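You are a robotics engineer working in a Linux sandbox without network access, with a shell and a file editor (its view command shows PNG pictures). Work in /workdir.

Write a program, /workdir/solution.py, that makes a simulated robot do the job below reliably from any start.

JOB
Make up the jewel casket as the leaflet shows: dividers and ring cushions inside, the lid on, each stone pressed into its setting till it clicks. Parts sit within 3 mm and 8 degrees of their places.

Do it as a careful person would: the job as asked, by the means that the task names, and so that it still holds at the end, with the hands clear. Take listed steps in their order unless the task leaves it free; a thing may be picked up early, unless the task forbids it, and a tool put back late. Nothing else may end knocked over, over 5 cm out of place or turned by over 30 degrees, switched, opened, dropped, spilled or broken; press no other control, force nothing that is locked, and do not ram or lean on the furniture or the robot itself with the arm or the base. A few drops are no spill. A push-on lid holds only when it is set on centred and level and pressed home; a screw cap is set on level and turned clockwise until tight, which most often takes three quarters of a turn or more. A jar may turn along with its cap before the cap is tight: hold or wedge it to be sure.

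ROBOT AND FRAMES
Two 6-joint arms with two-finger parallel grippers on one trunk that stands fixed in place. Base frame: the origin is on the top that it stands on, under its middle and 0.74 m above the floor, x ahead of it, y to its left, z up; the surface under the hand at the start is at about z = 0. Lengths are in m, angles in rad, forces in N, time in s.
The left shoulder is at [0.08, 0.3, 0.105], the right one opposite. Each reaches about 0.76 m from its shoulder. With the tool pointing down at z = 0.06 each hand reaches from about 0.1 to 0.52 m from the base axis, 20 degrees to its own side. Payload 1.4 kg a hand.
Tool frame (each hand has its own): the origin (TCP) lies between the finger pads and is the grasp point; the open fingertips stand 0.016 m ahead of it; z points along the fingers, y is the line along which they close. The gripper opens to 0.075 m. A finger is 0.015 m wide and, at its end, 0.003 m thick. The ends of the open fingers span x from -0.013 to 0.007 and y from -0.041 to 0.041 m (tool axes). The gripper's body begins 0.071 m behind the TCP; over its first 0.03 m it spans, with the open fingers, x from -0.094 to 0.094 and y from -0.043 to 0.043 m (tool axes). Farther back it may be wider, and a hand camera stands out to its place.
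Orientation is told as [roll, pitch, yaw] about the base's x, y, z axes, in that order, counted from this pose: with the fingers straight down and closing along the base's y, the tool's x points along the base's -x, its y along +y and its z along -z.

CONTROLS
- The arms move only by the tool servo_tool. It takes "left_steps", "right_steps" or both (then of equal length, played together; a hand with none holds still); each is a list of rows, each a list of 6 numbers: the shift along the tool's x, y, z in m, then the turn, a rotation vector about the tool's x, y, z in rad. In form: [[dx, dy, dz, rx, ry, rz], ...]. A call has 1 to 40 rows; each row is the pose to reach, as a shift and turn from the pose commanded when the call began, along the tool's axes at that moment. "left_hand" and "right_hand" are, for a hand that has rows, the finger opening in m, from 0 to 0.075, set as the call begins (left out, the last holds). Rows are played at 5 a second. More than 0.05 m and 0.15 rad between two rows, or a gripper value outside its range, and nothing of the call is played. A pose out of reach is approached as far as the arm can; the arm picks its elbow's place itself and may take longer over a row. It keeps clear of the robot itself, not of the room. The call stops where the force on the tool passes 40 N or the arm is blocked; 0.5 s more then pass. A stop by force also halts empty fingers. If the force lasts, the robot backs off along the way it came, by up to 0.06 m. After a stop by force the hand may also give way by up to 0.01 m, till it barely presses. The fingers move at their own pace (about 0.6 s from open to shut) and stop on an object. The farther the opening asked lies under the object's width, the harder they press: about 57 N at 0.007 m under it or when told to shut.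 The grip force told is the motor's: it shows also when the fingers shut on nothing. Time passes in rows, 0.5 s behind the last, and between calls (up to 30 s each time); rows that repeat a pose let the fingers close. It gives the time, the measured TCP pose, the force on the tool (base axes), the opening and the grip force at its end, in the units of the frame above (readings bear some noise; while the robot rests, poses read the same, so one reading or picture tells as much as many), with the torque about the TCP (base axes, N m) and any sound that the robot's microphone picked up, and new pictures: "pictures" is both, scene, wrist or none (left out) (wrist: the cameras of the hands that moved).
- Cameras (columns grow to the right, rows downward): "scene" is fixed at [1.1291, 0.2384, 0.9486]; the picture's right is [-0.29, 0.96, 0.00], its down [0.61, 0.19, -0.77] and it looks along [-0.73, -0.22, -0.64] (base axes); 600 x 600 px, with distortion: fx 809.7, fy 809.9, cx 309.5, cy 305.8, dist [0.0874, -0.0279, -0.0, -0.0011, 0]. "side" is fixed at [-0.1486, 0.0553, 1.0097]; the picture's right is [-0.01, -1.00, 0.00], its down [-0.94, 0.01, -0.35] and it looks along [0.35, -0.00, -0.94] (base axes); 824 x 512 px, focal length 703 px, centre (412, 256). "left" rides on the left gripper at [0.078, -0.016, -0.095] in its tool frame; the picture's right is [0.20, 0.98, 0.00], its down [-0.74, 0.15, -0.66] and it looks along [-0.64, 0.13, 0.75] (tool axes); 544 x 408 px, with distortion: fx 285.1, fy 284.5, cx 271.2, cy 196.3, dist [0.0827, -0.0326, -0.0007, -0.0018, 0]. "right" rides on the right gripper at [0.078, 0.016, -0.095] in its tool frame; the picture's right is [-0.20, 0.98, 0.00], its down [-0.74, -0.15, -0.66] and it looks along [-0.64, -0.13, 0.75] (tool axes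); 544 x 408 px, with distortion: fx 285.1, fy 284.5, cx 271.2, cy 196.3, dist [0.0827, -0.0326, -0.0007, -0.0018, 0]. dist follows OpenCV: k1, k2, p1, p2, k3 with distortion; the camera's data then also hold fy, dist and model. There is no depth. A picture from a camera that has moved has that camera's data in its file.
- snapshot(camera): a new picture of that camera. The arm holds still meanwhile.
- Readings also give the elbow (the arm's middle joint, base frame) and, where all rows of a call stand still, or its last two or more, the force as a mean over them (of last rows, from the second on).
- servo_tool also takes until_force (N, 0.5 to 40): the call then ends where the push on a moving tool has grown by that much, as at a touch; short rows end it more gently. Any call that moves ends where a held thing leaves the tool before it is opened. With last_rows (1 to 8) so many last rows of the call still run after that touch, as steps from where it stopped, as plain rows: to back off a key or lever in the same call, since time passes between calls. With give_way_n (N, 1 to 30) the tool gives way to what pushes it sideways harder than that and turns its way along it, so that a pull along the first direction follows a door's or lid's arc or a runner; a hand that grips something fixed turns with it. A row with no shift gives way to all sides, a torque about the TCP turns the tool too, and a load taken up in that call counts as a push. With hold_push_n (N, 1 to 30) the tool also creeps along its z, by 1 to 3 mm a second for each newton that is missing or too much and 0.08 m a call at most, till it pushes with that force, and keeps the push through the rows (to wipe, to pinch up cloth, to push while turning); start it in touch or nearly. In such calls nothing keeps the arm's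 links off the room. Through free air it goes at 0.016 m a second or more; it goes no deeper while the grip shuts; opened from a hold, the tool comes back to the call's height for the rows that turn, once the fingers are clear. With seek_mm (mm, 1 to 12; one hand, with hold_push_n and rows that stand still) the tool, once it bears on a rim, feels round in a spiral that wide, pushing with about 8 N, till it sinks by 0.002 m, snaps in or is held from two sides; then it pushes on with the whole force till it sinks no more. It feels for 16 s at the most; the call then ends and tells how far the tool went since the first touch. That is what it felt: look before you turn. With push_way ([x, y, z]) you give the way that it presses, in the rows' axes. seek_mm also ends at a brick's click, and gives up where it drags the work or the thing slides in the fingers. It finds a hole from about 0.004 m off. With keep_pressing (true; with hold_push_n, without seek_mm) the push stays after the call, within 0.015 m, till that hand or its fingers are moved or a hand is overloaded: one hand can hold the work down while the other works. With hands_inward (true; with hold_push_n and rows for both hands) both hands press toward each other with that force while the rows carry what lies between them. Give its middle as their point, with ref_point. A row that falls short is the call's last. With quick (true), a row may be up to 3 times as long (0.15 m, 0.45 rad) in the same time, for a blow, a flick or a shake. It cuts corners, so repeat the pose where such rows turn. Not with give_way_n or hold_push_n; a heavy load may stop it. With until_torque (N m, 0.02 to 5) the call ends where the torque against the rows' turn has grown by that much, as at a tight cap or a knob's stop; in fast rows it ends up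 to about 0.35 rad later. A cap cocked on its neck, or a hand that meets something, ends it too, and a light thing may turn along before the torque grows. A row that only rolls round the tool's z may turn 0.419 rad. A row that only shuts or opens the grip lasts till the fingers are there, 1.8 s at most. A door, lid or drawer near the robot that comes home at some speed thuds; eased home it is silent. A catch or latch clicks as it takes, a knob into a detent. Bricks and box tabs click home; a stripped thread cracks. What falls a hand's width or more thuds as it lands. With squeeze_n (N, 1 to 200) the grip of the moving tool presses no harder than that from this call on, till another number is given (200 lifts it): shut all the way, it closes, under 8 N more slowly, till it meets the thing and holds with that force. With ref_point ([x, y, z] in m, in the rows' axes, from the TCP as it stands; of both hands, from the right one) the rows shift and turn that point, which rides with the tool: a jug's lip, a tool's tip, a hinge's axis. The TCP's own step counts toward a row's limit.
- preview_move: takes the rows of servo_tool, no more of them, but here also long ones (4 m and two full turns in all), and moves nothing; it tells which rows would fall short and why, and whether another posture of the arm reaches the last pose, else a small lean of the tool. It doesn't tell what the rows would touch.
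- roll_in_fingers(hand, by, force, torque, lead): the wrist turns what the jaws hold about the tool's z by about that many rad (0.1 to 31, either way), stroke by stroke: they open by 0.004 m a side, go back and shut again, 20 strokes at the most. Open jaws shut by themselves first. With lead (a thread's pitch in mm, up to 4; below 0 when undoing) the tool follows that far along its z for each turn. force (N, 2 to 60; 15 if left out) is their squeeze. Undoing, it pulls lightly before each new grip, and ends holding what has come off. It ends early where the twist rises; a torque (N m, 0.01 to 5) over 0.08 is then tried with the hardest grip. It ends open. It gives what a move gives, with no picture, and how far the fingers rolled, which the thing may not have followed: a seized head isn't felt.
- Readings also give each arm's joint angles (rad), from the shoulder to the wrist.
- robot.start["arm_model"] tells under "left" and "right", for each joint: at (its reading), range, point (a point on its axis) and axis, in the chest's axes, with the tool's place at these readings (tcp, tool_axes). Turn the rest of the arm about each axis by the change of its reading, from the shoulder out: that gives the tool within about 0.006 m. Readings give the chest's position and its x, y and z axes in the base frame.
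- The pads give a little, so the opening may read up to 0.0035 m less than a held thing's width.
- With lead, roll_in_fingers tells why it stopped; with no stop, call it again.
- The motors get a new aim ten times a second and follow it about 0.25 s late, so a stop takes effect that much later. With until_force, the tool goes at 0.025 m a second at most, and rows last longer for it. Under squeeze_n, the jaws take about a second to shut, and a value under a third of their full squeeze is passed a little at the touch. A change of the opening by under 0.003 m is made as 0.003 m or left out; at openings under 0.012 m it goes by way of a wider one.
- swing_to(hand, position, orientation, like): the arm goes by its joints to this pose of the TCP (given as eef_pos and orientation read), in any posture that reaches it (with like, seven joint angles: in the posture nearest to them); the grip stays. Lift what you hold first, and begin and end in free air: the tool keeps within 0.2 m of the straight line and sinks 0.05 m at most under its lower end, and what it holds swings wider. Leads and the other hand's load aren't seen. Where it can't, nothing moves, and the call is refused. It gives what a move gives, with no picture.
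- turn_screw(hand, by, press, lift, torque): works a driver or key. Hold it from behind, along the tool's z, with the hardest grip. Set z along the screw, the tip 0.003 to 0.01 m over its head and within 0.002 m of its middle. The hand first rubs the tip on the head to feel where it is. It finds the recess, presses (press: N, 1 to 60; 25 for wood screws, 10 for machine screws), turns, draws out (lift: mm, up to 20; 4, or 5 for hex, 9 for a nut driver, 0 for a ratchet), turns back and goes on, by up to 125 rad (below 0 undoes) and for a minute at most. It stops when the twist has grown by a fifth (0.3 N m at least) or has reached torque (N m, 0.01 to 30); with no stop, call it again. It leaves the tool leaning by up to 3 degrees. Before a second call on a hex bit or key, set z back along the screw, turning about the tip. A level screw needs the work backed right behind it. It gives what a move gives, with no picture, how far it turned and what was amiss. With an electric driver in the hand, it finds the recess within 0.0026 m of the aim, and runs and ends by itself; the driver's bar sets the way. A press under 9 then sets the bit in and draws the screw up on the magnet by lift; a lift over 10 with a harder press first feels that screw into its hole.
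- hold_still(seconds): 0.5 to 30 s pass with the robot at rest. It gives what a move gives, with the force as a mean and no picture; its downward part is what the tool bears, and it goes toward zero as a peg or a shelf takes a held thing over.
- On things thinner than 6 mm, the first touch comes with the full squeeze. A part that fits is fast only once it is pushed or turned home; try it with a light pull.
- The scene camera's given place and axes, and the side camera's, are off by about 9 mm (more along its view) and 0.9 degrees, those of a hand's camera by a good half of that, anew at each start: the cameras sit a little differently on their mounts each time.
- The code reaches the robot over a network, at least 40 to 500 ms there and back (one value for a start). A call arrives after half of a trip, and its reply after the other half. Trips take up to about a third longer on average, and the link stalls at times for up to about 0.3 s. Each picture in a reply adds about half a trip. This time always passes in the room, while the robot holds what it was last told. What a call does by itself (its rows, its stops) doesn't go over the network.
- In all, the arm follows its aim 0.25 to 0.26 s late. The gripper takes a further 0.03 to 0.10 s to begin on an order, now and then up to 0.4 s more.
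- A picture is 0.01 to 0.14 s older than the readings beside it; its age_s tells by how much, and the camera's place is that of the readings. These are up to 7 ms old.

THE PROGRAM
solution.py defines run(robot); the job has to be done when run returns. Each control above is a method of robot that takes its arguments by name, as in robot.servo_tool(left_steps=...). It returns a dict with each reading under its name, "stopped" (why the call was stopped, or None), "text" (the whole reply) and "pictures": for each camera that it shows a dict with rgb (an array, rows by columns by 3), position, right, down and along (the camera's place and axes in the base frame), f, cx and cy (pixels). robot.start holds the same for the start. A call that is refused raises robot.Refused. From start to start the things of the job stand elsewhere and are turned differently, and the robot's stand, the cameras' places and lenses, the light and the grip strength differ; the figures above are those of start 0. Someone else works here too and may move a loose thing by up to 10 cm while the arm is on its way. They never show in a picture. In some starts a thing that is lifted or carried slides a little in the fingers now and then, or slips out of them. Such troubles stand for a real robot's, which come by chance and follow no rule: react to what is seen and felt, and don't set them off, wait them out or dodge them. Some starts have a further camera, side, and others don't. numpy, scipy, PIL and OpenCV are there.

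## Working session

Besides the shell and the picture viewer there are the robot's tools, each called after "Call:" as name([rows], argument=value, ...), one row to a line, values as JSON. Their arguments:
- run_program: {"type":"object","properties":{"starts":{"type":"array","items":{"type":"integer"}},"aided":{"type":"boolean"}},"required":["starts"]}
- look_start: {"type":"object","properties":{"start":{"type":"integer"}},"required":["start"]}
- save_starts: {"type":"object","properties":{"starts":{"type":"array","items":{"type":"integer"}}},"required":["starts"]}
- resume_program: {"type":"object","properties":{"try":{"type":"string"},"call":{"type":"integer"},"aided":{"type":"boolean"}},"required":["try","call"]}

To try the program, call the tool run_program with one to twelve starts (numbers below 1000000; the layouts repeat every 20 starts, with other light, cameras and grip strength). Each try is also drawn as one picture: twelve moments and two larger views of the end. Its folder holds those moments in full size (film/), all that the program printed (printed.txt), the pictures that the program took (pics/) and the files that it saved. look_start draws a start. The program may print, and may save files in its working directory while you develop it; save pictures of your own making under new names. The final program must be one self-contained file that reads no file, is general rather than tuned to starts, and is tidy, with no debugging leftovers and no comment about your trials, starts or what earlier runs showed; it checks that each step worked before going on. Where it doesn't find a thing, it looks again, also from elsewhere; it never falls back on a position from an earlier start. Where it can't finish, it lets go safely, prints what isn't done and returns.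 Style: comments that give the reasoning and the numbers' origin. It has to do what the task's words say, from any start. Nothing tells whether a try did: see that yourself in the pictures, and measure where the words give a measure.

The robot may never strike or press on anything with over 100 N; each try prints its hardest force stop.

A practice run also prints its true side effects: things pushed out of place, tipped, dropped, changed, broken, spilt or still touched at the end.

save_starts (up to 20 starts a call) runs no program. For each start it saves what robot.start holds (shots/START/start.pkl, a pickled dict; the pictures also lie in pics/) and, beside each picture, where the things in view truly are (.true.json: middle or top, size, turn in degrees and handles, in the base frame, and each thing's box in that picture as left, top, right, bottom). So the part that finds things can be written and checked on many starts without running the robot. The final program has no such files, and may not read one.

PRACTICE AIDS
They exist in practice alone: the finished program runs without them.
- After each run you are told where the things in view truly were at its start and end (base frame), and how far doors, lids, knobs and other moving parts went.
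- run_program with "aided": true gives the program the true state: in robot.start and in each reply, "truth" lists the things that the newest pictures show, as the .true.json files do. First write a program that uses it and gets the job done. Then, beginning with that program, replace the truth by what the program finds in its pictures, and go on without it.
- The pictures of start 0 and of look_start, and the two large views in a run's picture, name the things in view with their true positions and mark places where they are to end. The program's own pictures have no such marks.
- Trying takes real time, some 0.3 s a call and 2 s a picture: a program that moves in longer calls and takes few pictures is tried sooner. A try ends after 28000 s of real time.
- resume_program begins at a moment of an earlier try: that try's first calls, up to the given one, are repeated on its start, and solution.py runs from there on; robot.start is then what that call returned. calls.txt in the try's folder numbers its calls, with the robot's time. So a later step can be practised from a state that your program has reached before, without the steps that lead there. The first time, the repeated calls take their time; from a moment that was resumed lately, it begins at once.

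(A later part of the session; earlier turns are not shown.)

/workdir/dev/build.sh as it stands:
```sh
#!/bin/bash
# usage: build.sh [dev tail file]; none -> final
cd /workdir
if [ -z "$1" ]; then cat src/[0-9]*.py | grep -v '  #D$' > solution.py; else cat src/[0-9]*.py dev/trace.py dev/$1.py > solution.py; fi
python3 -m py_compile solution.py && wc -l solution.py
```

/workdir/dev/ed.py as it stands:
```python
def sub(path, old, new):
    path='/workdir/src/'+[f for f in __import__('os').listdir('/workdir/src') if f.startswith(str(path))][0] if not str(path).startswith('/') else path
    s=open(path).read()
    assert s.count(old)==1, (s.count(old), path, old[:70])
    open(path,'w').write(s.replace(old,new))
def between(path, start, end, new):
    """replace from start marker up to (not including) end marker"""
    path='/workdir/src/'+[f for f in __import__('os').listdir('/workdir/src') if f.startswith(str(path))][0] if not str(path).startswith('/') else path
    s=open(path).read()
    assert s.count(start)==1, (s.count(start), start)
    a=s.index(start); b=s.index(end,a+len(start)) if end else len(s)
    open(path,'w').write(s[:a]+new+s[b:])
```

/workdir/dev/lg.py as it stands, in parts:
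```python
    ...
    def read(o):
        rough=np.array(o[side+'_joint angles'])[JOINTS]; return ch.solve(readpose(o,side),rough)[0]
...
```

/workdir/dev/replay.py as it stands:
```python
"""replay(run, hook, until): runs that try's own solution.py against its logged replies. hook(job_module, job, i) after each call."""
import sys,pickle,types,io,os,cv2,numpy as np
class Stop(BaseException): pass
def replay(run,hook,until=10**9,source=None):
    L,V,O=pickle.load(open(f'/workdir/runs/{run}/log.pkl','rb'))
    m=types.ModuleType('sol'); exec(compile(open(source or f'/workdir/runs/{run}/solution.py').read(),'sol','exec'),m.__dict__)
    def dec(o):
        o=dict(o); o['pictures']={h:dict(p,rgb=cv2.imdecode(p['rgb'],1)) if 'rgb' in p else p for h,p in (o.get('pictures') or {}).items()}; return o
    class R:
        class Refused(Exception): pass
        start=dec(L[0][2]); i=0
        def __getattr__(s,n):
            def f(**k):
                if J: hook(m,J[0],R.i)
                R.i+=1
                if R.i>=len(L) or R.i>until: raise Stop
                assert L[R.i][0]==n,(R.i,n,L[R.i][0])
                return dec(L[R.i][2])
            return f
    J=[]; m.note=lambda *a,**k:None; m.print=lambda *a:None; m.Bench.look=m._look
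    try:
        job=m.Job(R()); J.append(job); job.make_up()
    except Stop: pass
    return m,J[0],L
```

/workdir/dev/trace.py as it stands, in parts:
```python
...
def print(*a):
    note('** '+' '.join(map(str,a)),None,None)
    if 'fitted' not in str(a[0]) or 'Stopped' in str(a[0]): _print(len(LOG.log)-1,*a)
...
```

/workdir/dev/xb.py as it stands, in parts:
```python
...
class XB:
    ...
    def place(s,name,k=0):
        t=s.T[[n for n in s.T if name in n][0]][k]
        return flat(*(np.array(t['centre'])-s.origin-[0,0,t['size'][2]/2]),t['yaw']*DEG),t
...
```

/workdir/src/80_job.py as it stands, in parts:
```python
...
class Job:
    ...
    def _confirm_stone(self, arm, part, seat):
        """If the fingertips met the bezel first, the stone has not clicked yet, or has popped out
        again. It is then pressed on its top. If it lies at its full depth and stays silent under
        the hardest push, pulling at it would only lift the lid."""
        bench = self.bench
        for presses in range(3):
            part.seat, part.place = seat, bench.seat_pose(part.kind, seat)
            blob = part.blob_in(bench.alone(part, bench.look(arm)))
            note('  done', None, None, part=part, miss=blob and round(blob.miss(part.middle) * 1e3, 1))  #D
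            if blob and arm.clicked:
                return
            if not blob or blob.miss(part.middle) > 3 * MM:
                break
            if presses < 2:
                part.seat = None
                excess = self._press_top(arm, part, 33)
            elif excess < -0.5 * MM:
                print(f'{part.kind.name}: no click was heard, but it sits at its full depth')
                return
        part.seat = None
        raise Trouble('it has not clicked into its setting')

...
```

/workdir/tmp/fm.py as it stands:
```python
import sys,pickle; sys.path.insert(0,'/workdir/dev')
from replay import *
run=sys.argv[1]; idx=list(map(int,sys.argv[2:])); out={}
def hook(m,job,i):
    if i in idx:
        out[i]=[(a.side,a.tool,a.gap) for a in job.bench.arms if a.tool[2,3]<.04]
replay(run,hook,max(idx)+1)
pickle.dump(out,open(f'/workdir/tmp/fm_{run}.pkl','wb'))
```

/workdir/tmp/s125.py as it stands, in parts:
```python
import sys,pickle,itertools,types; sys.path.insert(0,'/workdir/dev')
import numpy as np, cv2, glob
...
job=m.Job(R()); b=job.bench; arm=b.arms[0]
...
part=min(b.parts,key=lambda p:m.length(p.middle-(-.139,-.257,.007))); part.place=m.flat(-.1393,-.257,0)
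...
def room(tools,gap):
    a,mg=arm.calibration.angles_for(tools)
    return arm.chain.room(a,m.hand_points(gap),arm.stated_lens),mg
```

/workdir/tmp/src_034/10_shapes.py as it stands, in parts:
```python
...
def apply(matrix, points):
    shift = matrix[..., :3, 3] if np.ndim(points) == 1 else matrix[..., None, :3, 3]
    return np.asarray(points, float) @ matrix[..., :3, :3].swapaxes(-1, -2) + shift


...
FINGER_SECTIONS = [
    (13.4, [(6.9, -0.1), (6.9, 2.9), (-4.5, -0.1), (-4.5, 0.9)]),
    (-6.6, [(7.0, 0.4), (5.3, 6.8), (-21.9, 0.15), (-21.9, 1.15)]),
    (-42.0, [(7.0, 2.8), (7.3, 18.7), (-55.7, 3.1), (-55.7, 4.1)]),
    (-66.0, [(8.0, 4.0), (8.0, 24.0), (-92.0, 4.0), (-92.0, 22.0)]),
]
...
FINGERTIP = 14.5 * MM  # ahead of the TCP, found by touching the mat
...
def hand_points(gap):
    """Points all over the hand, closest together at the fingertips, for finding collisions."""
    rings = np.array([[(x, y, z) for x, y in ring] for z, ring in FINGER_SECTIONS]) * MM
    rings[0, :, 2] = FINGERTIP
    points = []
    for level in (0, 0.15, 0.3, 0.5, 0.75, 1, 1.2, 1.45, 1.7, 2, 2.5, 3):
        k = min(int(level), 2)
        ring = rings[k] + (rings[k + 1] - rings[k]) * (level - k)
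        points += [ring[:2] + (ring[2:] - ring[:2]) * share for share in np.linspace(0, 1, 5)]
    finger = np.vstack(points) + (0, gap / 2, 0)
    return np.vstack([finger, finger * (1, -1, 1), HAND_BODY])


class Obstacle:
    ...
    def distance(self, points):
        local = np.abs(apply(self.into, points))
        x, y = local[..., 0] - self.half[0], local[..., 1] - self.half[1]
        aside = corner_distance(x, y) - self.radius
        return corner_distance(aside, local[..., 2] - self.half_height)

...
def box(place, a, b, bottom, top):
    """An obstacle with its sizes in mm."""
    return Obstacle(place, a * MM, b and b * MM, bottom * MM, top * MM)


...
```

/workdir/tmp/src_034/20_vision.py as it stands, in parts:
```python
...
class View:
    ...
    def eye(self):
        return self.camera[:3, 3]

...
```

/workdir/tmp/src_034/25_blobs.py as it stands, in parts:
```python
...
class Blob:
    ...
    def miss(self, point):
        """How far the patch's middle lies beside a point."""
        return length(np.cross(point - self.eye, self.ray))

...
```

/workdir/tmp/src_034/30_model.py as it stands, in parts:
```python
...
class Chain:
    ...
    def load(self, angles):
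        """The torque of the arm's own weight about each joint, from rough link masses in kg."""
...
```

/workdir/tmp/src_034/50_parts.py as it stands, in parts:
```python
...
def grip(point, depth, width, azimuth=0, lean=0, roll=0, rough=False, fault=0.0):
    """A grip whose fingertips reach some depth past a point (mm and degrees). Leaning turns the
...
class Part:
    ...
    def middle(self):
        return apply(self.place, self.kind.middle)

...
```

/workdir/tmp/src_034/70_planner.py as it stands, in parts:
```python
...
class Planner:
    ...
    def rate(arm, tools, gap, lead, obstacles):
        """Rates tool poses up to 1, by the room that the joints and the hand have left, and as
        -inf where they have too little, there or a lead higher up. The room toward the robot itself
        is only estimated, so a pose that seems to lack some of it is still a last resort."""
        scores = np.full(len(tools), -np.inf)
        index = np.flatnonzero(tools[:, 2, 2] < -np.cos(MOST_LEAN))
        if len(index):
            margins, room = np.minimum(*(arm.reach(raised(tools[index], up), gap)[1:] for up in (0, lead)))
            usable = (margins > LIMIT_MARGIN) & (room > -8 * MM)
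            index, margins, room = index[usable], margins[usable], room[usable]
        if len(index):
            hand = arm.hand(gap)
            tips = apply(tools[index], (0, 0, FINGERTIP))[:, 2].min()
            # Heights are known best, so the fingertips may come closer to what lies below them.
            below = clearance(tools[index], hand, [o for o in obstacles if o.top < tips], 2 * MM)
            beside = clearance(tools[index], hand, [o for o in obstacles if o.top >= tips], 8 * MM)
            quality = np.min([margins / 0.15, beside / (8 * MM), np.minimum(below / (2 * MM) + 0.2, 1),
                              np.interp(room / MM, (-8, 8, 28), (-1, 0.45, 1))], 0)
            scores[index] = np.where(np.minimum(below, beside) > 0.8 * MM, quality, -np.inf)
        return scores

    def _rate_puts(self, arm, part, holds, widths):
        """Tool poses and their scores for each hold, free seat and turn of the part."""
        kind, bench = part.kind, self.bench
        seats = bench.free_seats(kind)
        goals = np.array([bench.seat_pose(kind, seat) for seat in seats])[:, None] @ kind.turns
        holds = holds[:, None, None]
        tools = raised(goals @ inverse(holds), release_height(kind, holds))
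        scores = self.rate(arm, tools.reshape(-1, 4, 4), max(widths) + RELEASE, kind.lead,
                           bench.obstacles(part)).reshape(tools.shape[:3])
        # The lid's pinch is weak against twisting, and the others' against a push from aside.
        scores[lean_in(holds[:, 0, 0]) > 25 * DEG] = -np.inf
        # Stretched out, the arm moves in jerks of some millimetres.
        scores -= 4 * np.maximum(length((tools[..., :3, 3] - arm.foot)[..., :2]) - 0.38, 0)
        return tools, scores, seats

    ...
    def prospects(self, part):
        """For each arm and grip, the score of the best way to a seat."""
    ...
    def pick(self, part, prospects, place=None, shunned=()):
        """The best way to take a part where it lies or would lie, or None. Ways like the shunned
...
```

```bash
cd /workdir; (python3 tmp/fm.py 022_start59 787; python3 tmp/fm.py 023_start44 879;  python3 tmp/fm.py 023_start46 693 730) 2>&1 | tail -2 & (python3 tmp/fm.py 023_start47 811; python3 tmp/fm.py 024_start60 745; python3 tmp/fm.py 022_start56 762) 2>&1 | tail -2; wait; cat > tmp/fm2.py <<'EOF'
import sys,pickle,glob,types,numpy as np
np.set_printoptions(suppress=True,linewidth=200,precision=1)
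src=''.join(open(f).read() for f in sorted(glob.glob('/workdir/src/[0-9]*.py')))
m=types.ModuleType('sol'); exec(compile(src,'sol','exec'),m.__dict__)
MM=m.MM
mat=m.box(np.eye(4),125,310,0,12)
S0=[(z,list(r)) for z,r in m.FINGER_SECTIONS]
def pts(gap,rear):
    m.FINGER_SECTIONS[:]=[(z,r[:3]+[(r[3][0],t if t else r[3][1])]) for (z,r),t in zip(S0,rear)]
    return m.hand_points(gap)
for f in sorted(glob.glob('/workdir/tmp/fm_0*.pkl')):
    for i,v in pickle.load(open(f,'rb')).items():
        for side,tool,gap in v:
            row=[]
            for rear in ((0,0,0,0),(2.9,3.5,0,0),(2.9,6.8,18,0)):
                P=pts(gap,rear); W=m.apply(tool,P); d=mat.distance(W); k=d.argmin()
                row.append('%5.1f %s'%(d[k]*1e3,(P[k]*(1,np.sign(P[k,1]),1)-(0,gap/2,0))*1e3))
            print(f[16:-4],i,side[0],'gap%.0f'%(gap*1e3),'tipz %.1f'%(W[:,2].min()*1e3),'rpy',m.Rotation.from_matrix(tool[:3,:3]@m.TOOL_DOWN).as_euler('xyz',degrees=True).round(),' | '.join(row))
EOF
python3 tmp/fm2.py
```

```text
022_start59 787 r gap30 tipz 3.6 rpy [  0.  42. -70.]   7.9 [ 6.9  2.9 14.5] |   7.9 [ 6.9  2.9 14.5] |   7.9 [ 6.9  2.9 14.5]
023_start44 879 r gap30 tipz 2.1 rpy [  0.  42. -89.]  22.3 [ 6.9  2.9 14.5] |  22.3 [ 6.9  2.9 14.5] |  22.3 [ 6.9  2.9 14.5]
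023_start46 693 r gap38 tipz 6.0 rpy [  1. -26.  19.]   1.3 [-4.5  0.9 14.5] |   0.6 [-4.5  2.9 14.5] |   0.6 [-4.5  2.9 14.5]
023_start46 730 l gap38 tipz 3.0 rpy [ -3. -34.  24.]   1.3 [-4.5  0.9 14.5] |   0.5 [-4.5  2.9 14.5] |   0.5 [-4.5  2.9 14.5]
023_start47 811 r gap30 tipz 14.1 rpy [ 0. 42. 59.]   2.1 [-94.   27.9 -58. ] |   2.1 [-94.   27.9 -58. ] |   2.1 [-94.   27.9 -58. ]
024_start60 745 r gap28 tipz 8.8 rpy [ -0.  18. -83.]   0.5 [ 6.9  2.9 14.5] |   0.5 [ 6.9  2.9 14.5] |   0.5 [ 6.9  2.9 14.5]
034_start125 741 l gap22 tipz 11.6 rpy [  0. -12. -74.]   0.9 [ 4.1  2.4 14.5] |   0.5 [ 4.1  2.9 14.5] |   0.5 [ 4.1  2.9 14.5]
034_start125 743 l gap22 tipz 11.1 rpy [ -0. -12. -74.]   1.4 [-1.6  1.4 14.5] |   0.5 [ 1.2  2.9 14.5] |   0.5 [ 1.2  2.9 14.5]
034_start125 745 l gap22 tipz 10.5 rpy [ -0. -12. -74.]   1.6 [-4.5  0.9 14.5] |   0.3 [-1.6  2.9 14.5] |   0.3 [-1.6  2.9 14.5]
034_start125 773 l gap22 tipz 10.6 rpy [ -0. -12. -74.]   1.2 [-1.6  1.4 14.5] |   0.4 [-1.6  2.9 14.5] |   0.4 [-1.6  2.9 14.5]
034_start125 777 l gap22 tipz 9.8 rpy [ -0. -12. -75.]   1.8 [-4.5  0.9 14.5] |   0.2 [-4.5  2.9 14.5] |   0.2 [-4.5  2.9 14.5]
034_start125 803 r gap18 tipz 5.9 rpy [  0.  12. 103.]   0.8 [ 6.7  3.5 11.3] |   0.8 [ 6.7  3.5 11.3] |   0.8 [ 6.7  3.5 11.3]
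034_start25 783 l gap22 tipz 9.6 rpy [ -0. -12. -74.]   1.5 [-4.5  0.9 14.5] |   0.0 [-4.5  2.9 14.5] |   0.0 [-4.5  2.9 14.5]
034_start25 787 l gap22 tipz 8.7 rpy [ -0. -12. -74.]   1.5 [-4.5  0.9 14.5] |  -0.5 [-4.5  2.9 14.5] |  -0.5 [-4.5  2.9 14.5]
034_start25 830 r gap18 tipz 4.6 rpy [  0.  24. 106.]   0.6 [ 6.7  3.5 11.3] |   0.6 [ 6.7  3.5 11.3] |   0.6 [ 6.7  3.5 11.3]
034_start40 709 l gap0 tipz 5.6 rpy [   0.   -0. -142.]  16.7 [6.4 4.1 8.2] |  16.7 [6.4 4.1 8.2] |  16.7 [6.4 4.1 8.2]
034_start40 792 r gap37 tipz 7.9 rpy [  0.  36. -98.]   2.2 [ 4.1  2.4 14.5] |   2.1 [ 4.1  2.9 14.5] |   2.1 [ 4.1  2.9 14.5]
034_start40 793 r gap37 tipz 7.7 rpy [ -0.  36. -98.]   2.4 [ 4.1  2.4 14.5] |   2.3 [ 4.1  2.9 14.5] |   2.3 [ 4.1  2.9 14.5]
034_start40 794 r gap37 tipz 7.8 rpy [ -0.  36. -97.]   2.3 [ 4.1  2.4 14.5] |   2.3 [ 4.1  2.9 14.5] |   2.3 [ 4.1  2.9 14.5]
```

```bash
cd /workdir; cat > tmp/t5.py <<'EOF'
exec(open('/workdir/tmp/s125.py').read())
S0=[(z,list(r)) for z,r in m.FINGER_SECTIONS]
def setrear(rear): m.FINGER_SECTIONS[:]=[(z,r[:3]+[(r[3][0],t if t else r[3][1])]) for (z,r),t in zip(S0,rear)]
mat=m.MAT_BOX
for gap in (.0182,.0215):
  for az,lean,roll in [(278,18,0),(286,12,-6),(279,12,-6),(279,18,-6),(272,18,-6),(272,24,-6),(272,30,-6),(279,24,-6),(279,12,-12),(270,18,-12),(270,30,-12),(286,6,-12),(278,24,0),(270,24,0),(285,24,0)]:
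    t=part.place@m.grip((0,0,7),.4,14,az,lean,roll).pose; row=[]
    for rear in ((0,0,0,0),(3.2,3.2,0,0),(3.2,6.8,0,0)):
        setrear(rear); row.append(mat.distance(m.apply(t,m.hand_points(gap))).min()*1e3)
    setrear((0,0,0,0))
    print(gap,az,lean,roll,np.array(row),'room %.0f'%(room(t[None],gap)[0][0]*1e3))
EOF
python3 tmp/t5.py; grep -h -e preview runs/034_start125/trace.txt | awk '{print $3,$4,$5,$6,$7,$8,$9}' | head -50
```

```text
0.0182 278 18 0 [2.65 0.72 0.01] room 6
0.0182 286 12 -6 [ 1.09 -0.44 -1.47] room 7
0.0182 279 12 -6 [ 1.85  0.47 -0.59] room 4
0.0182 279 18 -6 [ 1.41 -0.7  -0.88] room 7
0.0182 272 18 -6 [ 1.8   0.98 -0.81] room 8
0.0182 272 24 -6 [ 1.88  0.71 -0.82] room 8
0.0182 272 30 -6 [ 1.73  0.19 -1.85] room 8
0.0182 279 24 -6 [ 0.9  -0.78 -2.49] room 8
0.0182 279 12 -12 [ 0.66 -0.53 -0.93] room 8
0.0182 270 18 -12 [ 0.68  0.25 -1.1 ] room 9
0.0182 270 30 -12 [ 0.47 -0.63 -3.08] room 9
0.0182 286 6 -12 [ 1.37 -0.71 -1.72] room 2
0.0182 278 24 0 [ 2.35  0.37 -1.1 ] room 7
0.0182 270 24 0 [2.23 2.07 0.7 ] room 6
0.0182 285 24 0 [ 0.83 -1.1  -1.1 ] room 7
0.0215 278 18 0 [ 1.12 -0.56 -1.63] room 5
0.0215 286 12 -6 [ 0.11 -2.01 -2.79] room 5
0.0215 279 12 -6 [ 0.61 -1.15 -2.2 ] room 4
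0.0215 279 18 -6 [-0.21 -1.18 -2.23] room 6
0.0215 272 18 -6 [ 0.25 -0.66 -1.13] room 6
0.0215 272 24 -6 [ 0.23 -0.67 -2.46] room 7
0.0215 272 30 -6 [ 0.22 -1.45 -2.46] room 7
0.0215 279 24 -6 [-0.4  -2.39 -2.65] room 6
0.0215 279 12 -12 [-0.43 -1.48 -2.51] room 6
0.0215 270 18 -12 [-0.43 -0.99 -2.72] room 7
0.0215 270 30 -12 [-0.64 -2.05 -3.71] room 8
0.0215 286 6 -12 [-0.17 -2.25 -3.26] room 2
0.0215 278 24 0 [ 0.89 -1.1  -1.66] room 5
0.0215 270 24 0 [ 0.61  0.41 -0.95] room 5
0.0215 285 24 0 [-0.76 -1.6  -2.64] room 5
az=277 rp=[ -0.0 18.0 -83.0] short=('13', '0.007')
az=277 rp=[ -0.0 24.0 -83.0] short=('13', '0.006')
az=277 rp=[ -0.0 18.0 -83.0] short=('13', '0.007')
az=277 rp=[ -0.0 24.0 -83.0] short=('13', '0.006')
az=269 rp=[ -0.0 24.0 -91.0] short=('12', '0.005')
az=277 rp=[ -0.0 12.0 -83.0] short=('12', '0.004')
az=262 rp=[ 0.0 24.0 -98.0] short=('11', '0.003')
az=269 rp=[ -0.0 18.0 -91.0] short=('12', '0.005')
az=277 rp=[ -0.0 12.0 -83.0] short=('12', '0.004')
az=254 rp=[ 0.0 24.0 -106.0] short=('10', '0.003')
az=262 rp=[ 0.0 18.0 -98.0] short=('12', '0.007')
az=269 rp=[ -0.0 12.0 -91.0] short=('12', '0.005')
az=269 rp=[ -0.0 30.0 -91.0] short=('12', '0.004')
az=269 rp=[ -0.0 36.0 -91.0] short=('13', '0.006')
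az=269 rp=[ -0.0 30.0 -91.0] short=('12', '0.004')
az=285 rp=[ -6.0 12.0 -76.0] short=None 
az=277 rp=[ -0.0 18.0 -83.0] short=('14', '0.005')
az=277 rp=[ -0.0 24.0 -83.0] short=('14', '0.005')
az=277 rp=[ -0.0 18.0 -83.0] short=('14', '0.005')
az=277 rp=[ -0.0 24.0 -83.0] short=('14', '0.005')
az=269 rp=[ 0.0 24.0 -91.0] short=('13', '0.004')
az=277 rp=[ -0.0 12.0 -83.0] short=('14', '0.006')
az=262 rp=[ 0.0 24.0 -98.0] short=('13', '0.006')
az=269 rp=[ 0.0 18.0 -91.0] short=('13', '0.004')
az=277 rp=[ -0.0 12.0 -83.0] short=('14', '0.006')
az=254 rp=[ 0.0 24.0 -106.0] short=('12', '0.007')
az=262 rp=[ 0.0 18.0 -98.0] short=('12', '0.004')
az=269 rp=[ 0.0 12.0 -91.0] short=('13', '0.004')
az=269 rp=[ 0.0 30.0 -91.0] short=('13', '0.004')
az=285 rp=[ -6.0 12.0 -76.0] short=None 
az=286 rp=[ -0.0 -12.0 -74.0] short=None 
az=285 rp=[ -0.0 -12.0 -75.0] short=None 
az=286 rp=[ -0.0 -12.0 -74.0] short=None 
```

```bash
cd /workdir; cat > tmp/e1.py <<'EOF'
import sys; sys.path.insert(0,'/workdir/dev')
from ed import *
sub(10,"    rings[0, :, 2] = FINGERTIP\n","    rings[0, :, 2] = FINGERTIP\n    rings[:2, 3, 1] = 3 * MM  # to the touch, a finger is this thick right to its rear edge\n")
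sub(70,"""        -inf where they have too little, there or a lead higher up. The room toward the robot itself
        is only estimated, so a pose that seems to lack some of it is still a last resort.\"\"\"""",
"""        -inf where they have too little, there or a lead higher up. Below 0 are the last resorts:
        a pose may seem to lack room toward the robot, which is only estimated, and a finger that
        grazes something by a millimetre mostly slides past it.\"\"\"""")
between(70,"            quality = np.min([margins / 0.15","        return scores\n\n    def _rate_puts",'''            quality = np.min([margins / 0.15, np.minimum(below / (2 * MM) + 0.2, 1),
                              np.interp(beside / MM, (-1, 0.8, 8), (-5, 0.1, 1), -np.inf),
                              np.interp(room / MM, (-8, 8, 28), (-1, 0.45, 1))], 0)
            scores[index] = np.where(below > 0.8 * MM, quality, -np.inf)
''')
sub(70,"        # The lid's pinch is weak","        scores[scores < -1] = -np.inf\n        # The lid's pinch is weak")
sub(80,"""            if not blob or blob.miss(part.middle) > 3 * MM:
""","""            # A finger that hides some of the patch shifts its middle.
            if not blob or blob.miss(part.middle) > (3 + 6 * (1 - blob.whole)) * MM:
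""")
EOF
python3 tmp/e1.py; cat > tmp/t6.py <<'EOF'
exec(open('/workdir/tmp/s125.py').read())
for a in b.arms: a.room_at=lambda *x:1
for q in b.parts:
    if q.seat is None and q.kind in m.STONES:
        pr=job.planner.prospects(q); p=job.planner.pick(q,pr)
        print(q.kind.name,q.middle*1e3,[(int(np.isfinite(v).sum()),round(v.max(),2)) for v in pr.values()],p and (p.arm.side,round(p.score,2),p.gap,p.direct,m.Rotation.from_matrix(p.tool[:3,:3]@m.TOOL_DOWN).as_euler('xyz',degrees=True).round()))
EOF
python3 tmp/t6.py; sed 's#/workdir/src/#/workdir/tmp/src_034/#' tmp/s125.py > tmp/s125_old.py; sed 's#s125.py#s125_old.py#' tmp/t6.py | python3 -
```

```text
lapis [77.58 25.76 19.  ] [(9, np.float64(1.0)), (9, np.float64(0.87))] ('right', np.float64(4.0), np.float64(0.03), np.True_, array([0., 0., 0.]))
carnelian [ -20.06 -291.68   19.  ] [(9, np.float64(0.64)), (4, np.float64(0.44))] ('right', np.float64(3.49), np.float64(0.03), np.True_, array([0., 0., 0.]))
lapis [ -52.91 -278.82   19.  ] [(9, np.float64(1.0)), (9, np.float64(0.87))] ('right', np.float64(3.42), np.float64(0.03), np.True_, array([0., 6., 0.]))
turquoise [-139.3 -257.     7. ] [(9, np.float64(1.0)), (9, np.float64(0.98))] ('right', np.float64(2.15), np.float64(0.0182), np.True_, array([  0.,  24., -90.]))
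turquoise [ -77.24 -324.45    7.  ] [(9, np.float64(1.0)), (9, np.float64(0.98))] ('right', np.float64(3.47), np.float64(0.0215), np.True_, array([  0.,   0., -90.]))
amethyst [-109.2  -325.77    7.  ] [(9, np.float64(1.0)), (9, np.float64(0.75))] ('right', np.float64(3.5), np.float64(0.0235), np.True_, array([  0.,   0., -82.]))
carnelian [-139.81  -35.59    7.  ] [(9, np.float64(0.64)), (4, np.float64(0.44))] ('right', np.float64(3.49), np.float64(0.03), np.True_, array([0., 0., 0.]))
lapis [77.58 25.76 19.  ] [(9, np.float64(1.0)), (9, np.float64(0.87))] ('right', np.float64(4.0), np.float64(0.03), np.True_, array([0., 0., 0.]))
carnelian [ -20.06 -291.68   19.  ] [(9, np.float64(0.7)), (4, np.float64(0.5))] ('right', np.float64(3.54), np.float64(0.03), np.True_, array([0., 0., 0.]))
lapis [ -52.91 -278.82   19.  ] [(9, np.float64(1.0)), (9, np.float64(0.87))] ('right', np.float64(3.42), np.float64(0.03), np.True_, array([0., 6., 0.]))
turquoise [-139.3 -257.     7. ] [(9, np.float64(1.0)), (9, np.float64(0.98))] ('right', np.float64(2.43), np.float64(0.0215), np.True_, array([  0.,  18., -82.]))
turquoise [ -77.24 -324.45    7.  ] [(9, np.float64(1.0)), (9, np.float64(0.98))] ('right', np.float64(3.53), np.float64(0.0215), np.True_, array([  0.,   0., -90.]))
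amethyst [-109.2  -325.77    7.  ] [(9, np.float64(1.0)), (9, np.float64(0.75))] ('right', np.float64(3.54), np.float64(0.0235), np.True_, array([  0.,   0., -82.]))
carnelian [-139.81  -35.59    7.  ] [(9, np.float64(0.7)), (4, np.float64(0.5))] ('right', np.float64(3.54), np.float64(0.03), np.True_, array([0., 0., 0.]))
```

```bash
cd /workdir; cat dev/slips.py; python3 dev/slips.py 01 02 034 2>&1 | tail -80 | cut -c1-200
```

```text
import sys,glob,re; sys.path.insert(0,'/workdir/dev')
from lg import *
for pat in sys.argv[1:]:
  for f in sorted(glob.glob(f'/workdir/runs/{pat}*/trace.txt')):
    T=open(f).read().splitlines()
    if not any('slipped' in l for l in T): continue
    L,V,O=load_log(f.split('/')[3]); n=0
    for l in T:
        if l[5:].startswith('  closed'): c=int(l.split()[0]); n+=1; side=l.split()[2]
        if 'slipped' in l:
            i=int(l.split()[0]); s={'l':'left','r':'right'}[side]; p=lambda j:np.round((np.array(L[j][2][s+'_eef_pos'])-O)*1e3).astype(int)
            print(f.split('/')[3],l[5:28],'grasp#',n,'t',L[i][2]['time_s'],'since closed %.1f'%(L[i][2]['time_s']-L[c][2]['time_s']),'calls',i-c,'from',p(c),'at',p(i),L[i][2].get('heard'),L[i][0])
013_start1 ** lid: it slipped out  grasp# 6 t 515.0 since closed 3.2 calls 3 from [  61 -175   45] at [  62 -175   63] None servo_tool
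013_start2 ** lid: it slipped out  grasp# 7 t 617.3 since closed 5.3 calls 4 from [  63 -179   46] at [  63 -180  126] None servo_tool
022_start55 ** carnelian: it slippe grasp# 13 t 1103.0 since closed 11.1 calls 6 from [  47 -340   24] at [  13 -240   66] None servo_tool
022_start57 ** cushion: it slipped  grasp# 5 t 547.3 since closed 6.2 calls 4 from [-91 324  33] at [-90 324 116] None servo_tool
023_start42 ** turquoise: it slippe grasp# 11 t 951.0 since closed 5.5 calls 4 from [-162 -180   21] at [-164 -182   59] None servo_tool
023_start44 ** lapis: it slipped ou grasp# 17 t 1104.7 since closed 14.1 calls 10 from [  17 -268   31] at [ -28 -140   43] None servo_tool
023_start47 ** turquoise: it slippe grasp# 12 t 1033.7 since closed 7.3 calls 5 from [ -23 -214   35] at [   9 -106  119] thud servo_tool
```

```bash
cd /workdir; bash dev/build.sh; awk 'length>100' solution.py | wc -l; awk 'length>110' solution.py | wc -l; awk 'length>120' solution.py | wc -l; sed -n 1,119p src/10_shapes.py; python3 -m pyflakes solution.py 2>&1 | head; python3 - <<'EOF'
import re,ast
s=open('/workdir/solution.py').read()
t=ast.parse(s)
names=set()
for n in ast.walk(t):
    if isinstance(n,(ast.FunctionDef,ast.ClassDef)): names.add(n.name)
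    if isinstance(n,ast.Name) and isinstance(n.ctx,ast.Store) and n.id.isupper(): names.add(n.id)
    if isinstance(n,ast.Attribute) and isinstance(n.ctx,ast.Store): names.add(n.attr)
print([n for n in names if len(re.findall(r'\b'+n+r'\b',s))<2])
EOF
```

```text
2509 solution.py
38
3
0
"""Makes up the jewel casket in the leaflet's order, guided by the two hand cameras.

The arms' readings are some degrees and millimetres off, while the parts fit to about half a
millimetre. So every picture is matched against the outlines of the bench, which calibrates
the arm that took it, and every part is steered by where it is seen to be.

All places are in the bench frame: its origin lies on the table under the middle of the
casket's wooden frame, x runs across the mat toward the leaflet, y along the mat toward the
dividers, z up. Poses are 4 x 4 matrices; a twist is a shift followed by a rotation vector.
"""
import collections
import contextlib
import copy
import itertools
import re

import cv2
import numpy as np
from scipy.spatial.transform import Rotation

MM = 0.001
DEG = np.pi / 180
UP = np.array([0.0, 0.0, 1.0])


# ---------------------------------------------------------------- poses

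def pose(position=(0, 0, 0), turn=(0, 0, 0)):
    """The pose with this position and rotation vector. Like the functions that follow, it also
    takes whole arrays of them."""
    position, turn = np.broadcast_arrays(np.asarray(position, float), np.asarray(turn, float))
    matrix = np.zeros(turn.shape[:-1] + (4, 4))
    turns = Rotation.from_rotvec(turn.reshape(-1, 3).copy()).as_matrix()
    matrix[..., :3, :3] = turns.reshape(turn.shape + (3,))
    matrix[..., :3, 3], matrix[..., 3, 3] = position, 1
    return matrix


def from_twist(twist):
    return pose(twist[..., :3], twist[..., 3:])


def to_twist(matrix):
    shift = matrix[..., :3, 3]
    turn = Rotation.from_matrix(matrix[..., :3, :3].reshape(-1, 3, 3)).as_rotvec()
    return np.concatenate([shift, turn.reshape(shift.shape)], -1)


inverse = np.linalg.inv


def apply(matrix, points):
    shift = matrix[..., :3, 3] if np.ndim(points) == 1 else matrix[..., None, :3, 3]
    return np.asarray(points, float) @ matrix[..., :3, :3].swapaxes(-1, -2) + shift


def flat(x, y, z=0.0, yaw=0.0):
    """A level pose."""
    return pose((x, y, z), np.multiply.outer(yaw, UP))


def raised(matrix, height):
    return pose(np.multiply.outer(height, UP)) @ matrix


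def yaw_of(matrix):
    return np.arctan2(matrix[..., 1, 0] - matrix[..., 0, 1], matrix[..., 0, 0] + matrix[..., 1, 1])


def level(place, height):
    return flat(*place[:2, 3], height, yaw_of(place))


def tilt_of(matrix):
    return np.arccos(np.clip(matrix[..., 2, 2], -1, 1))


def angle_between(first, second):
    trace = (first[..., :3, :3] * second[..., :3, :3]).sum((-1, -2))
    return np.arccos(np.clip((trace - 1) / 2, -1, 1))


def length(vector):
    return np.linalg.norm(vector, axis=-1)


def unit(vector):
    return vector / (length(vector)[..., None] + 1e-12)


def distance_to_segment(points, start, end):
    way = end - start
    share = np.clip(((points - start) * way).sum(-1) / ((way * way).sum(-1) + 1e-12), 0, 1)
    return length(points - start - share[..., None] * way)


def spread(shift, turn):
    """The covariance of a twist from its standard deviations (numbers or triples)."""
    return np.diag(np.r_[np.broadcast_to(shift, 3), np.broadcast_to(turn, 3)] ** 2)


def carry_twist(matrix):
    """The 6 x 6 map of a small twist about a pose's own axes to one about its parent's."""
    turn, (x, y, z) = matrix[:3, :3], matrix[:3, 3]
    lever = np.array([[0, -z, y], [z, 0, -x], [-y, x, 0]])
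    return np.block([[turn, lever @ turn], [np.zeros((3, 3)), turn]])


# ---------------------------------------------------------------- shapes
# Things are described as convex solids, given by their corners. The sizes (written in mm)
# are those of the kit and of the gripper, measured by triangulation from the hand cameras.

def block(x0, x1, y0, y1, z0, z1):
    return np.array(list(itertools.product((x0, x1), (y0, y1), (z0, z1))), float) * MM


def oval(a, b, count=32):
    angle = np.arange(count) * 2 * np.pi / count
    return np.c_[a * np.cos(angle), b * np.sin(angle)]
python3.13: No module named pyflakes
['run']
```

```bash
cd /workdir; cat src/20_vision.py
```

```text
# ---------------------------------------------------------------- pictures

def log_ratio(rgb, first, second):
    """Colour ratios do not change with shade. The 6 keeps the grain of dark pixels small."""
    return np.log((rgb[..., first] + 6) / (rgb[..., second] + 6))


def redness(rgb):
    return log_ratio(rgb, 0, 1)


def blueness(rgb):
    return log_ratio(rgb, 2, 1)


def is_mat(rgb):
    return (redness(rgb) < 0.02) & (redness(rgb) > -0.3) & (np.abs(blueness(rgb) + 0.06) < 0.2)


# For each cue: a measure that drops from inside an outline to outside, the least drop that
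# counts as an edge, and a test of the colours found inside and outside.
CUES = {
    'mat': (lambda c: -redness(c), 0.1, lambda i, o: is_mat(i) & (redness(o) > 0.1)),
    'wood': (redness, 0.1, lambda i, o: is_mat(o) & (redness(i) > 0.1)),
    'lining': (lambda c: -c[..., 0] / 100, 0.15, lambda i, o: blueness(i) > 0.1),
    'rib': (lambda c: log_ratio(c, 0, 2), 0.12, lambda i, o: blueness(o) > 0.05),
    'finger': (lambda c: -np.log(c.mean(-1) + 6), 0.2, lambda i, o: i.mean(-1) < 130),
    'gold': (lambda c: -blueness(c) + redness(c) / 2, 0.1, lambda i, o: blueness(i) < -0.1),
    'divider': (lambda c: log_ratio(c, 0, 2), 0.15, lambda i, o: redness(i) > 0.15),
}


class View:
    """A picture from a hand's camera, with its lens and its pose in the bench frame."""

    def __init__(self, picture, gain):
        self.rgb = picture['rgb'].astype(np.float32) * gain.astype(np.float32)
        self.focal = np.array([picture['f'], picture.get('fy', picture['f'])])
        self.centre = np.array([picture['cx'], picture['cy']])
        self.dist = np.asarray(picture.get('dist', np.zeros(5)), float)
        self.camera = np.eye(4)
        self.blocked = np.zeros(self.rgb.shape[:2], np.uint8)
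        self.blobs = {}  # by colour, filled when first asked for

    @property
    def eye(self):
        return self.camera[:3, 3]

    def project(self, points):
        """Pixels of points, by OpenCV's lens model. Points far outside the view stay outside."""
        local = (np.asarray(points, float) - self.eye) @ self.camera[:3, :3]
        xy = local[..., :2] / np.maximum(local[..., 2:], 1e-3)
        x, y = xy[..., 0], xy[..., 1]
        k1, k2, p1, p2 = self.dist[:4]
        r2 = np.minimum(x * x + y * y, 2.0)
        radial = 1 + k1 * r2 + k2 * r2 * r2
        near = r2 < 2.0
        bent = np.stack([x * radial + near * (2 * p1 * x * y + p2 * (r2 + 2 * x * x)),
                         y * radial + near * (2 * p2 * x * y + p1 * (r2 + 2 * y * y))], -1)
        return np.clip(bent * self.focal + self.centre, -5000, 5000)

    def rays(self, pixels):
        """The directions in which the pixels look."""
        bent = ((np.asarray(pixels, float) - self.centre) / self.focal).reshape(-1, 1, 2)
        xy = cv2.undistortPoints(bent, np.eye(3), self.dist)[:, 0]
        return unit(np.c_[xy, np.ones(len(xy))] @ self.camera[:3, :3].T)

    def shows(self, pixels, border=4):
        """Which pixels lie in the picture and clear of the hand and of what it holds."""
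        rows, columns = self.blocked.shape
        u, v = np.round(pixels[..., 0]).astype(int), np.round(pixels[..., 1]).astype(int)
        inside = (u >= border) & (u < columns - border) & (v >= border) & (v < rows - border)
        return inside & (self.blocked[np.clip(v, 0, rows - 1), np.clip(u, 0, columns - 1)] == 0)

    def without(self, shapes, margin=4):
        """The same view with some convex shapes blocked out, and a margin of pixels round them."""
        other = copy.copy(self)
        other.blocked, other.blobs = self.blocked.copy(), {}
        for corners in shapes:
            hull = cv2.convexHull(np.round(self.project(corners)).astype(np.int32))
            cv2.fillConvexPoly(other.blocked, hull, 1)
            cv2.polylines(other.blocked, [hull], True, 1, 2 * margin)
        return other

    def sample(self, pixels):
        return cv2.remap(self.rgb, pixels.astype(np.float32), None, cv2.INTER_LINEAR,
                         borderMode=cv2.BORDER_REPLICATE)

    def plan(self, height, centre, half, step):
        """The picture laid on a level plane: colours, where they are valid, and their places."""
        xs, ys = (centre[k] + np.arange(-half[k], half[k], step) for k in (0, 1))
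        points = np.stack([*np.meshgrid(xs, ys, indexing='ij'),
                           np.full((len(xs), len(ys)), height)], -1)
        pixels = self.project(points)
        return self.sample(pixels), self.shows(pixels), points


def outline(corners, eye, spacing):
    """Points along the outline of a convex solid, a given angle apart as seen from the eye,
    and the outline's direction at each."""
    rays = corners - eye
    axis = unit(rays.mean(0))
    if (unit(rays) @ axis).min() < 0.2:  # a wide flat solid right under the eye
        axis = -UP
    across = unit(np.cross(axis, (0.36, 0.48, 0.8)))
    depth = np.maximum(rays @ axis, 1e-3)
    image = np.c_[rays @ across, rays @ np.cross(axis, across)] / depth[:, None]
    order = cv2.convexHull((image * 1000).astype(np.float32), returnPoints=False)[:, 0]
    start = corners[order]
    edge = np.roll(start, -1, 0) - start
    angle = np.linalg.norm(edge, axis=1) / np.linalg.norm(start + edge / 2 - eye, axis=1)
    travelled = np.r_[0, np.cumsum(angle)]
    marks = np.arange(spacing / 2, travelled[-1], spacing)
    k = np.searchsorted(travelled, marks) - 1
    return start[k] + edge[k] * ((marks - travelled[k]) / angle[k])[:, None], unit(edge[k])


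def find_edges(view, cue, pixels, normals, reach):
    """How far along each normal the cue's edge lies, in pixels, and where one was found."""
    measure, least, plausible = CUES[cue]
    steps = np.arange(-reach - 3, reach + 3.01, 0.5)
    line = pixels[:, None] + normals[:, None] * steps[:, None]
    along = normals[:, None, ::-1] * (1, -1)
    colours = sum(view.sample(line + along * k) for k in (-1, 0, 1)) / 3
    kernel = np.array([[1, 2, 2, 1, 0, -1, -2, -2, -1]]) / 6
    drop = cv2.filter2D(measure(colours).astype(np.float32), -1, kernel)[:, 6:-6]
    steps = steps[6:-6]
    best = (drop * (1 - 0.4 * (steps / (reach + 1)) ** 2)).argmax(1)
    index = np.arange(len(pixels))
    window = colours[index[:, None], best[:, None] + np.arange(13)]
    inner, outer = window[:, 1:4].mean(1), window[:, -4:-1].mean(1)
    # Blur mixes colours linearly, so the exact place is where their difference changes fastest.
    # Most of the common brightness is left out of it, since shadows lie along many edges.
    common = unit(unit(inner) + unit(outer))
    contrast = inner - outer - 0.7 * common * ((inner - outer) * common).sum(1, keepdims=True)
    slope = np.maximum(-np.diff((window * contrast[:, None]).sum(2)), 0) ** 2
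    slope *= np.hanning(14)[1:-1]
    offset = steps[best] + slope @ (np.arange(12) - 5.5) / 2 / (slope.sum(1) + 1e-9)
    found = (drop[index, best] > least) & (best > 0) & (best < len(steps) - 1)
    return offset, found & plausible(inner, outer)


def match_outline(view, solids, place, reach, hidden=None):
    """Matches the outlines of solids at a place. Gives the model's points, the pixels and normals
    of the edges found for them, and how many points were looked for."""
    eye = apply(inverse(place), view.eye)
    found, sought = [], 0
    for solid in solids:
        if solid.fine and reach > 4:
            continue
        size = np.ptp(solid.corners, axis=0).max()
        points, ways = outline(solid.corners, eye, (2.5 if size < 0.05 else 5) / view.focal[0])
        pixels = view.project(apply(place, points))
        keep = view.shows(pixels) & (np.linalg.norm(points - eye, axis=1) < solid.sight)
        if hidden is not None and keep.any():
            keep &= ~hidden(points, eye, solid)
        if not keep.any():
            continue
        points, ways, pixels = points[keep], ways[keep], pixels[keep]
        normals = unit(view.project(apply(place, points + ways * 1e-4)) - pixels)[:, ::-1] * (1, -1)
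        inward = view.project(apply(place, points + (solid.corners.mean(0) - points) * 1e-3))
        normals *= -np.sign(((inward - pixels) * normals).sum(1, keepdims=True))
        offset, good = find_edges(view, solid.cue, pixels, normals, reach)
        good &= view.shows(pixels + normals * offset[:, None])
        found.append((points[good], (pixels + normals * offset[:, None])[good], normals[good]))
        sought += len(points)
    if not found:
        return np.zeros((0, 3)), np.zeros((0, 2)), np.zeros((0, 2)), 0
    return (*(np.concatenate(column) for column in zip(*found)), sought)


class Fit:
    """The pose that lays the outlines of some solids on the edges in one or more views.

    The guess counts as a measurement with the given covariance. The search narrows from round
    to round (reaches, in pixels). With slack, each view may be off by about that distance.
    Results: place; information, what the edges alone tell of it; count, the number of points
    within a pixel of their edge; share, their part of all points looked for.
    """

    EDGE_NOISE = 0.8  # pixels; thrice the scatter, since neighbouring points err alike

    def __init__(self, views, solids, guess, covariance, reaches, hidden=None, slack=0.0):
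        size = 6 + 3 * len(views)
        prior = np.eye(size) / max(slack, 1e-6) ** 2
        prior[:6, :6] = np.linalg.inv(covariance)
        self.place, shifts = guess, np.zeros((len(views), 3))
        for reach in reaches:
            matches = [match_outline(view, solids, pose(shift) @ self.place, reach, hidden)
                       for view, shift in zip(views, shifts)]
            for _ in range(3):
                normal, gradient, errors = np.zeros((size, size)), np.zeros(size), []
                for k, (view, match) in enumerate(zip(views, matches)):
                    error, slope = self._linearise(view, pose(shifts[k]) @ self.place, *match[:3])
                    rows = np.zeros((len(error), size))
                    rows[:, :6] = slope
                    rows[:, 6 + 3 * k:9 + 3 * k] = slope[:, :3] @ self.place[:3, :3].T
                    weight = 1 / (1 + (error / (reach / 3)) ** 2) ** 2 / self.EDGE_NOISE ** 2
                    normal += rows.T @ (rows * weight[:, None])
                    gradient += rows.T @ (weight * error)
                    errors.append(error)
                state = np.r_[to_twist(inverse(guess) @ self.place), shifts.ravel()]
                step = -np.linalg.solve(normal + prior, gradient + prior @ state)
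                self.place = self.place @ from_twist(step[:6])
                shifts = shifts + step[6:].reshape(-1, 3)
        errors = np.abs(np.concatenate(errors))
        self.shifts = shifts
        self.information = normal[:6, :6]
        self.covariance = np.linalg.inv(normal + prior)[:6, :6]
        self.sought = sum(match[3] for match in matches)
        self.count = int((errors < 1).sum())
        self.share = self.count / max(self.sought, 1)
        self.quality = np.exp(-(errors / 0.7) ** 2).sum() / max(self.sought, 1)

    @staticmethod
    def _linearise(view, place, points, pixels, normals):
        """Each point's distance from its edge, and how that changes with a twist of the place."""
        world = apply(place, points)
        at = view.project(world)
        pull = np.stack([((view.project(world + 1e-5 * axis) - at) * normals).sum(1) / 1e-5
                         for axis in place[:3, :3].T], 1)
        return ((at - pixels) * normals).sum(1), np.c_[pull, np.cross(points, pull)]


def hidden_on_bench(points, eye, solid):
    """The casket hides what lies behind it; its ribs show only through its opening."""
    if solid.cue == 'rib':
        share = (RIM_TOP - points[:, 2:]) / (eye[2] - points[:, 2:])
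        return (np.abs(points + (eye - points) * share)[:, :2] > (41 * MM, 63 * MM)).any(1)
    if solid.corners[:, 2].max() > RIM_TOP - 1.5 * MM:
        return np.zeros(len(points), bool)
    return CASKET_BOX.hides(points, eye)


def hidden_on_fingers(points, eye, solid):
    """Only the fingers' long edges and tips are outlines, not the joints between the solids."""
    joints = np.array([z for z, _ in FINGER_SECTIONS[1:]]) * MM
    return (np.abs(points[:, 2:] - joints) < 1.5 * MM).any(1) | (points[:, 2] < -40 * MM)


def best_pattern_match(field, valid, pattern_at, yaws):
    """Slides turned patterns over a plan. Gives the best sum, its cell and its yaw."""
    field = np.where(valid, field, 0).astype(np.float32)
    best = (-np.inf, None, None)
    for yaw in yaws:
        score = cv2.filter2D(field, -1, pattern_at(yaw), borderType=cv2.BORDER_CONSTANT)
        cell = np.unravel_index(score.argmax(), score.shape)
        best = max(best, (float(score[cell]), cell, yaw), key=lambda entry: entry[0])
    return best


def turned_grid(half, step, yaw):
    """The cells of a square pattern, in the axes of a thing turned by yaw."""
    ticks = np.arange(-round(half / step), round(half / step) + 1) * step
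    x, y = np.meshgrid(ticks, ticks, indexing='ij')
    return x * np.cos(yaw) + y * np.sin(yaw), y * np.cos(yaw) - x * np.sin(yaw)


def is_lining(rgb):
    return (blueness(rgb) > 0.22) & (redness(rgb) < 0.05) & (redness(rgb) > -0.45)


def spot_casket(view, centre):
    """Where the blue inside of the casket lies in a view: its pose and the share of it seen."""
    step = 3 * MM
    colours, valid, points = view.plan(RIM_TOP, centre, (0.25, 0.45), step)

    def pattern(yaw):
        x, y = turned_grid(0.095, step, yaw)
        distance = np.maximum(np.abs(x) - 43 * MM, np.abs(y) - 65 * MM)
        return np.where(distance < 0, 1, np.where(distance < 15 * MM, -1, 0)).astype(np.float32)

    score, cell, yaw = best_pattern_match(is_lining(colours) - 0.3, valid, pattern,
                                          np.arange(-32, 33, 4) * DEG)
    x, y = turned_grid(0.095, step, yaw)
    inside = ((np.abs(x) < 43 * MM) & (np.abs(y) < 65 * MM)).astype(np.float32)
    blue = cv2.filter2D((is_lining(colours) & valid).astype(np.float32), -1, inside / inside.sum())
    return flat(*points[cell][:2], 0, yaw), blue[cell]


def spot_leaflet(views):
    """The pose of the leaflet's foot: a line of its width with wood before it and paper behind."""
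    step, wood = 2 * MM, 0
    for view in views:
        colours, valid, points = view.plan(0, (0.19, 0), (0.07, 0.42), step)
        valid &= (length(points - view.eye) < 0.5) & ~CASKET_BOX.hides(points, view.eye)
        wood = wood + valid * np.clip((log_ratio(colours, 0, 2) - 0.28) / 0.12, -1, 1)

    def pattern(yaw):
        x, y = turned_grid(0.235, step, yaw)
        paper = (x > 0) & (np.abs(y) < LEAFLET_HALF)
        return (np.where(paper, -1, 1) * (np.abs(x) < 8 * MM)).astype(np.float32)

    _, cell, yaw = best_pattern_match(wood, True, pattern, np.arange(-15, 15.1, 1) * DEG)
    return flat(*points[cell][:2], 0, yaw)
```

```bash
cd /workdir; bash dev/build.sh; grep -n -e 'note(' -e '#D' solution.py; cp solution.py tmp/final_v1.py; cp -r src tmp/src_v1
```

```text
2509 solution.py
```

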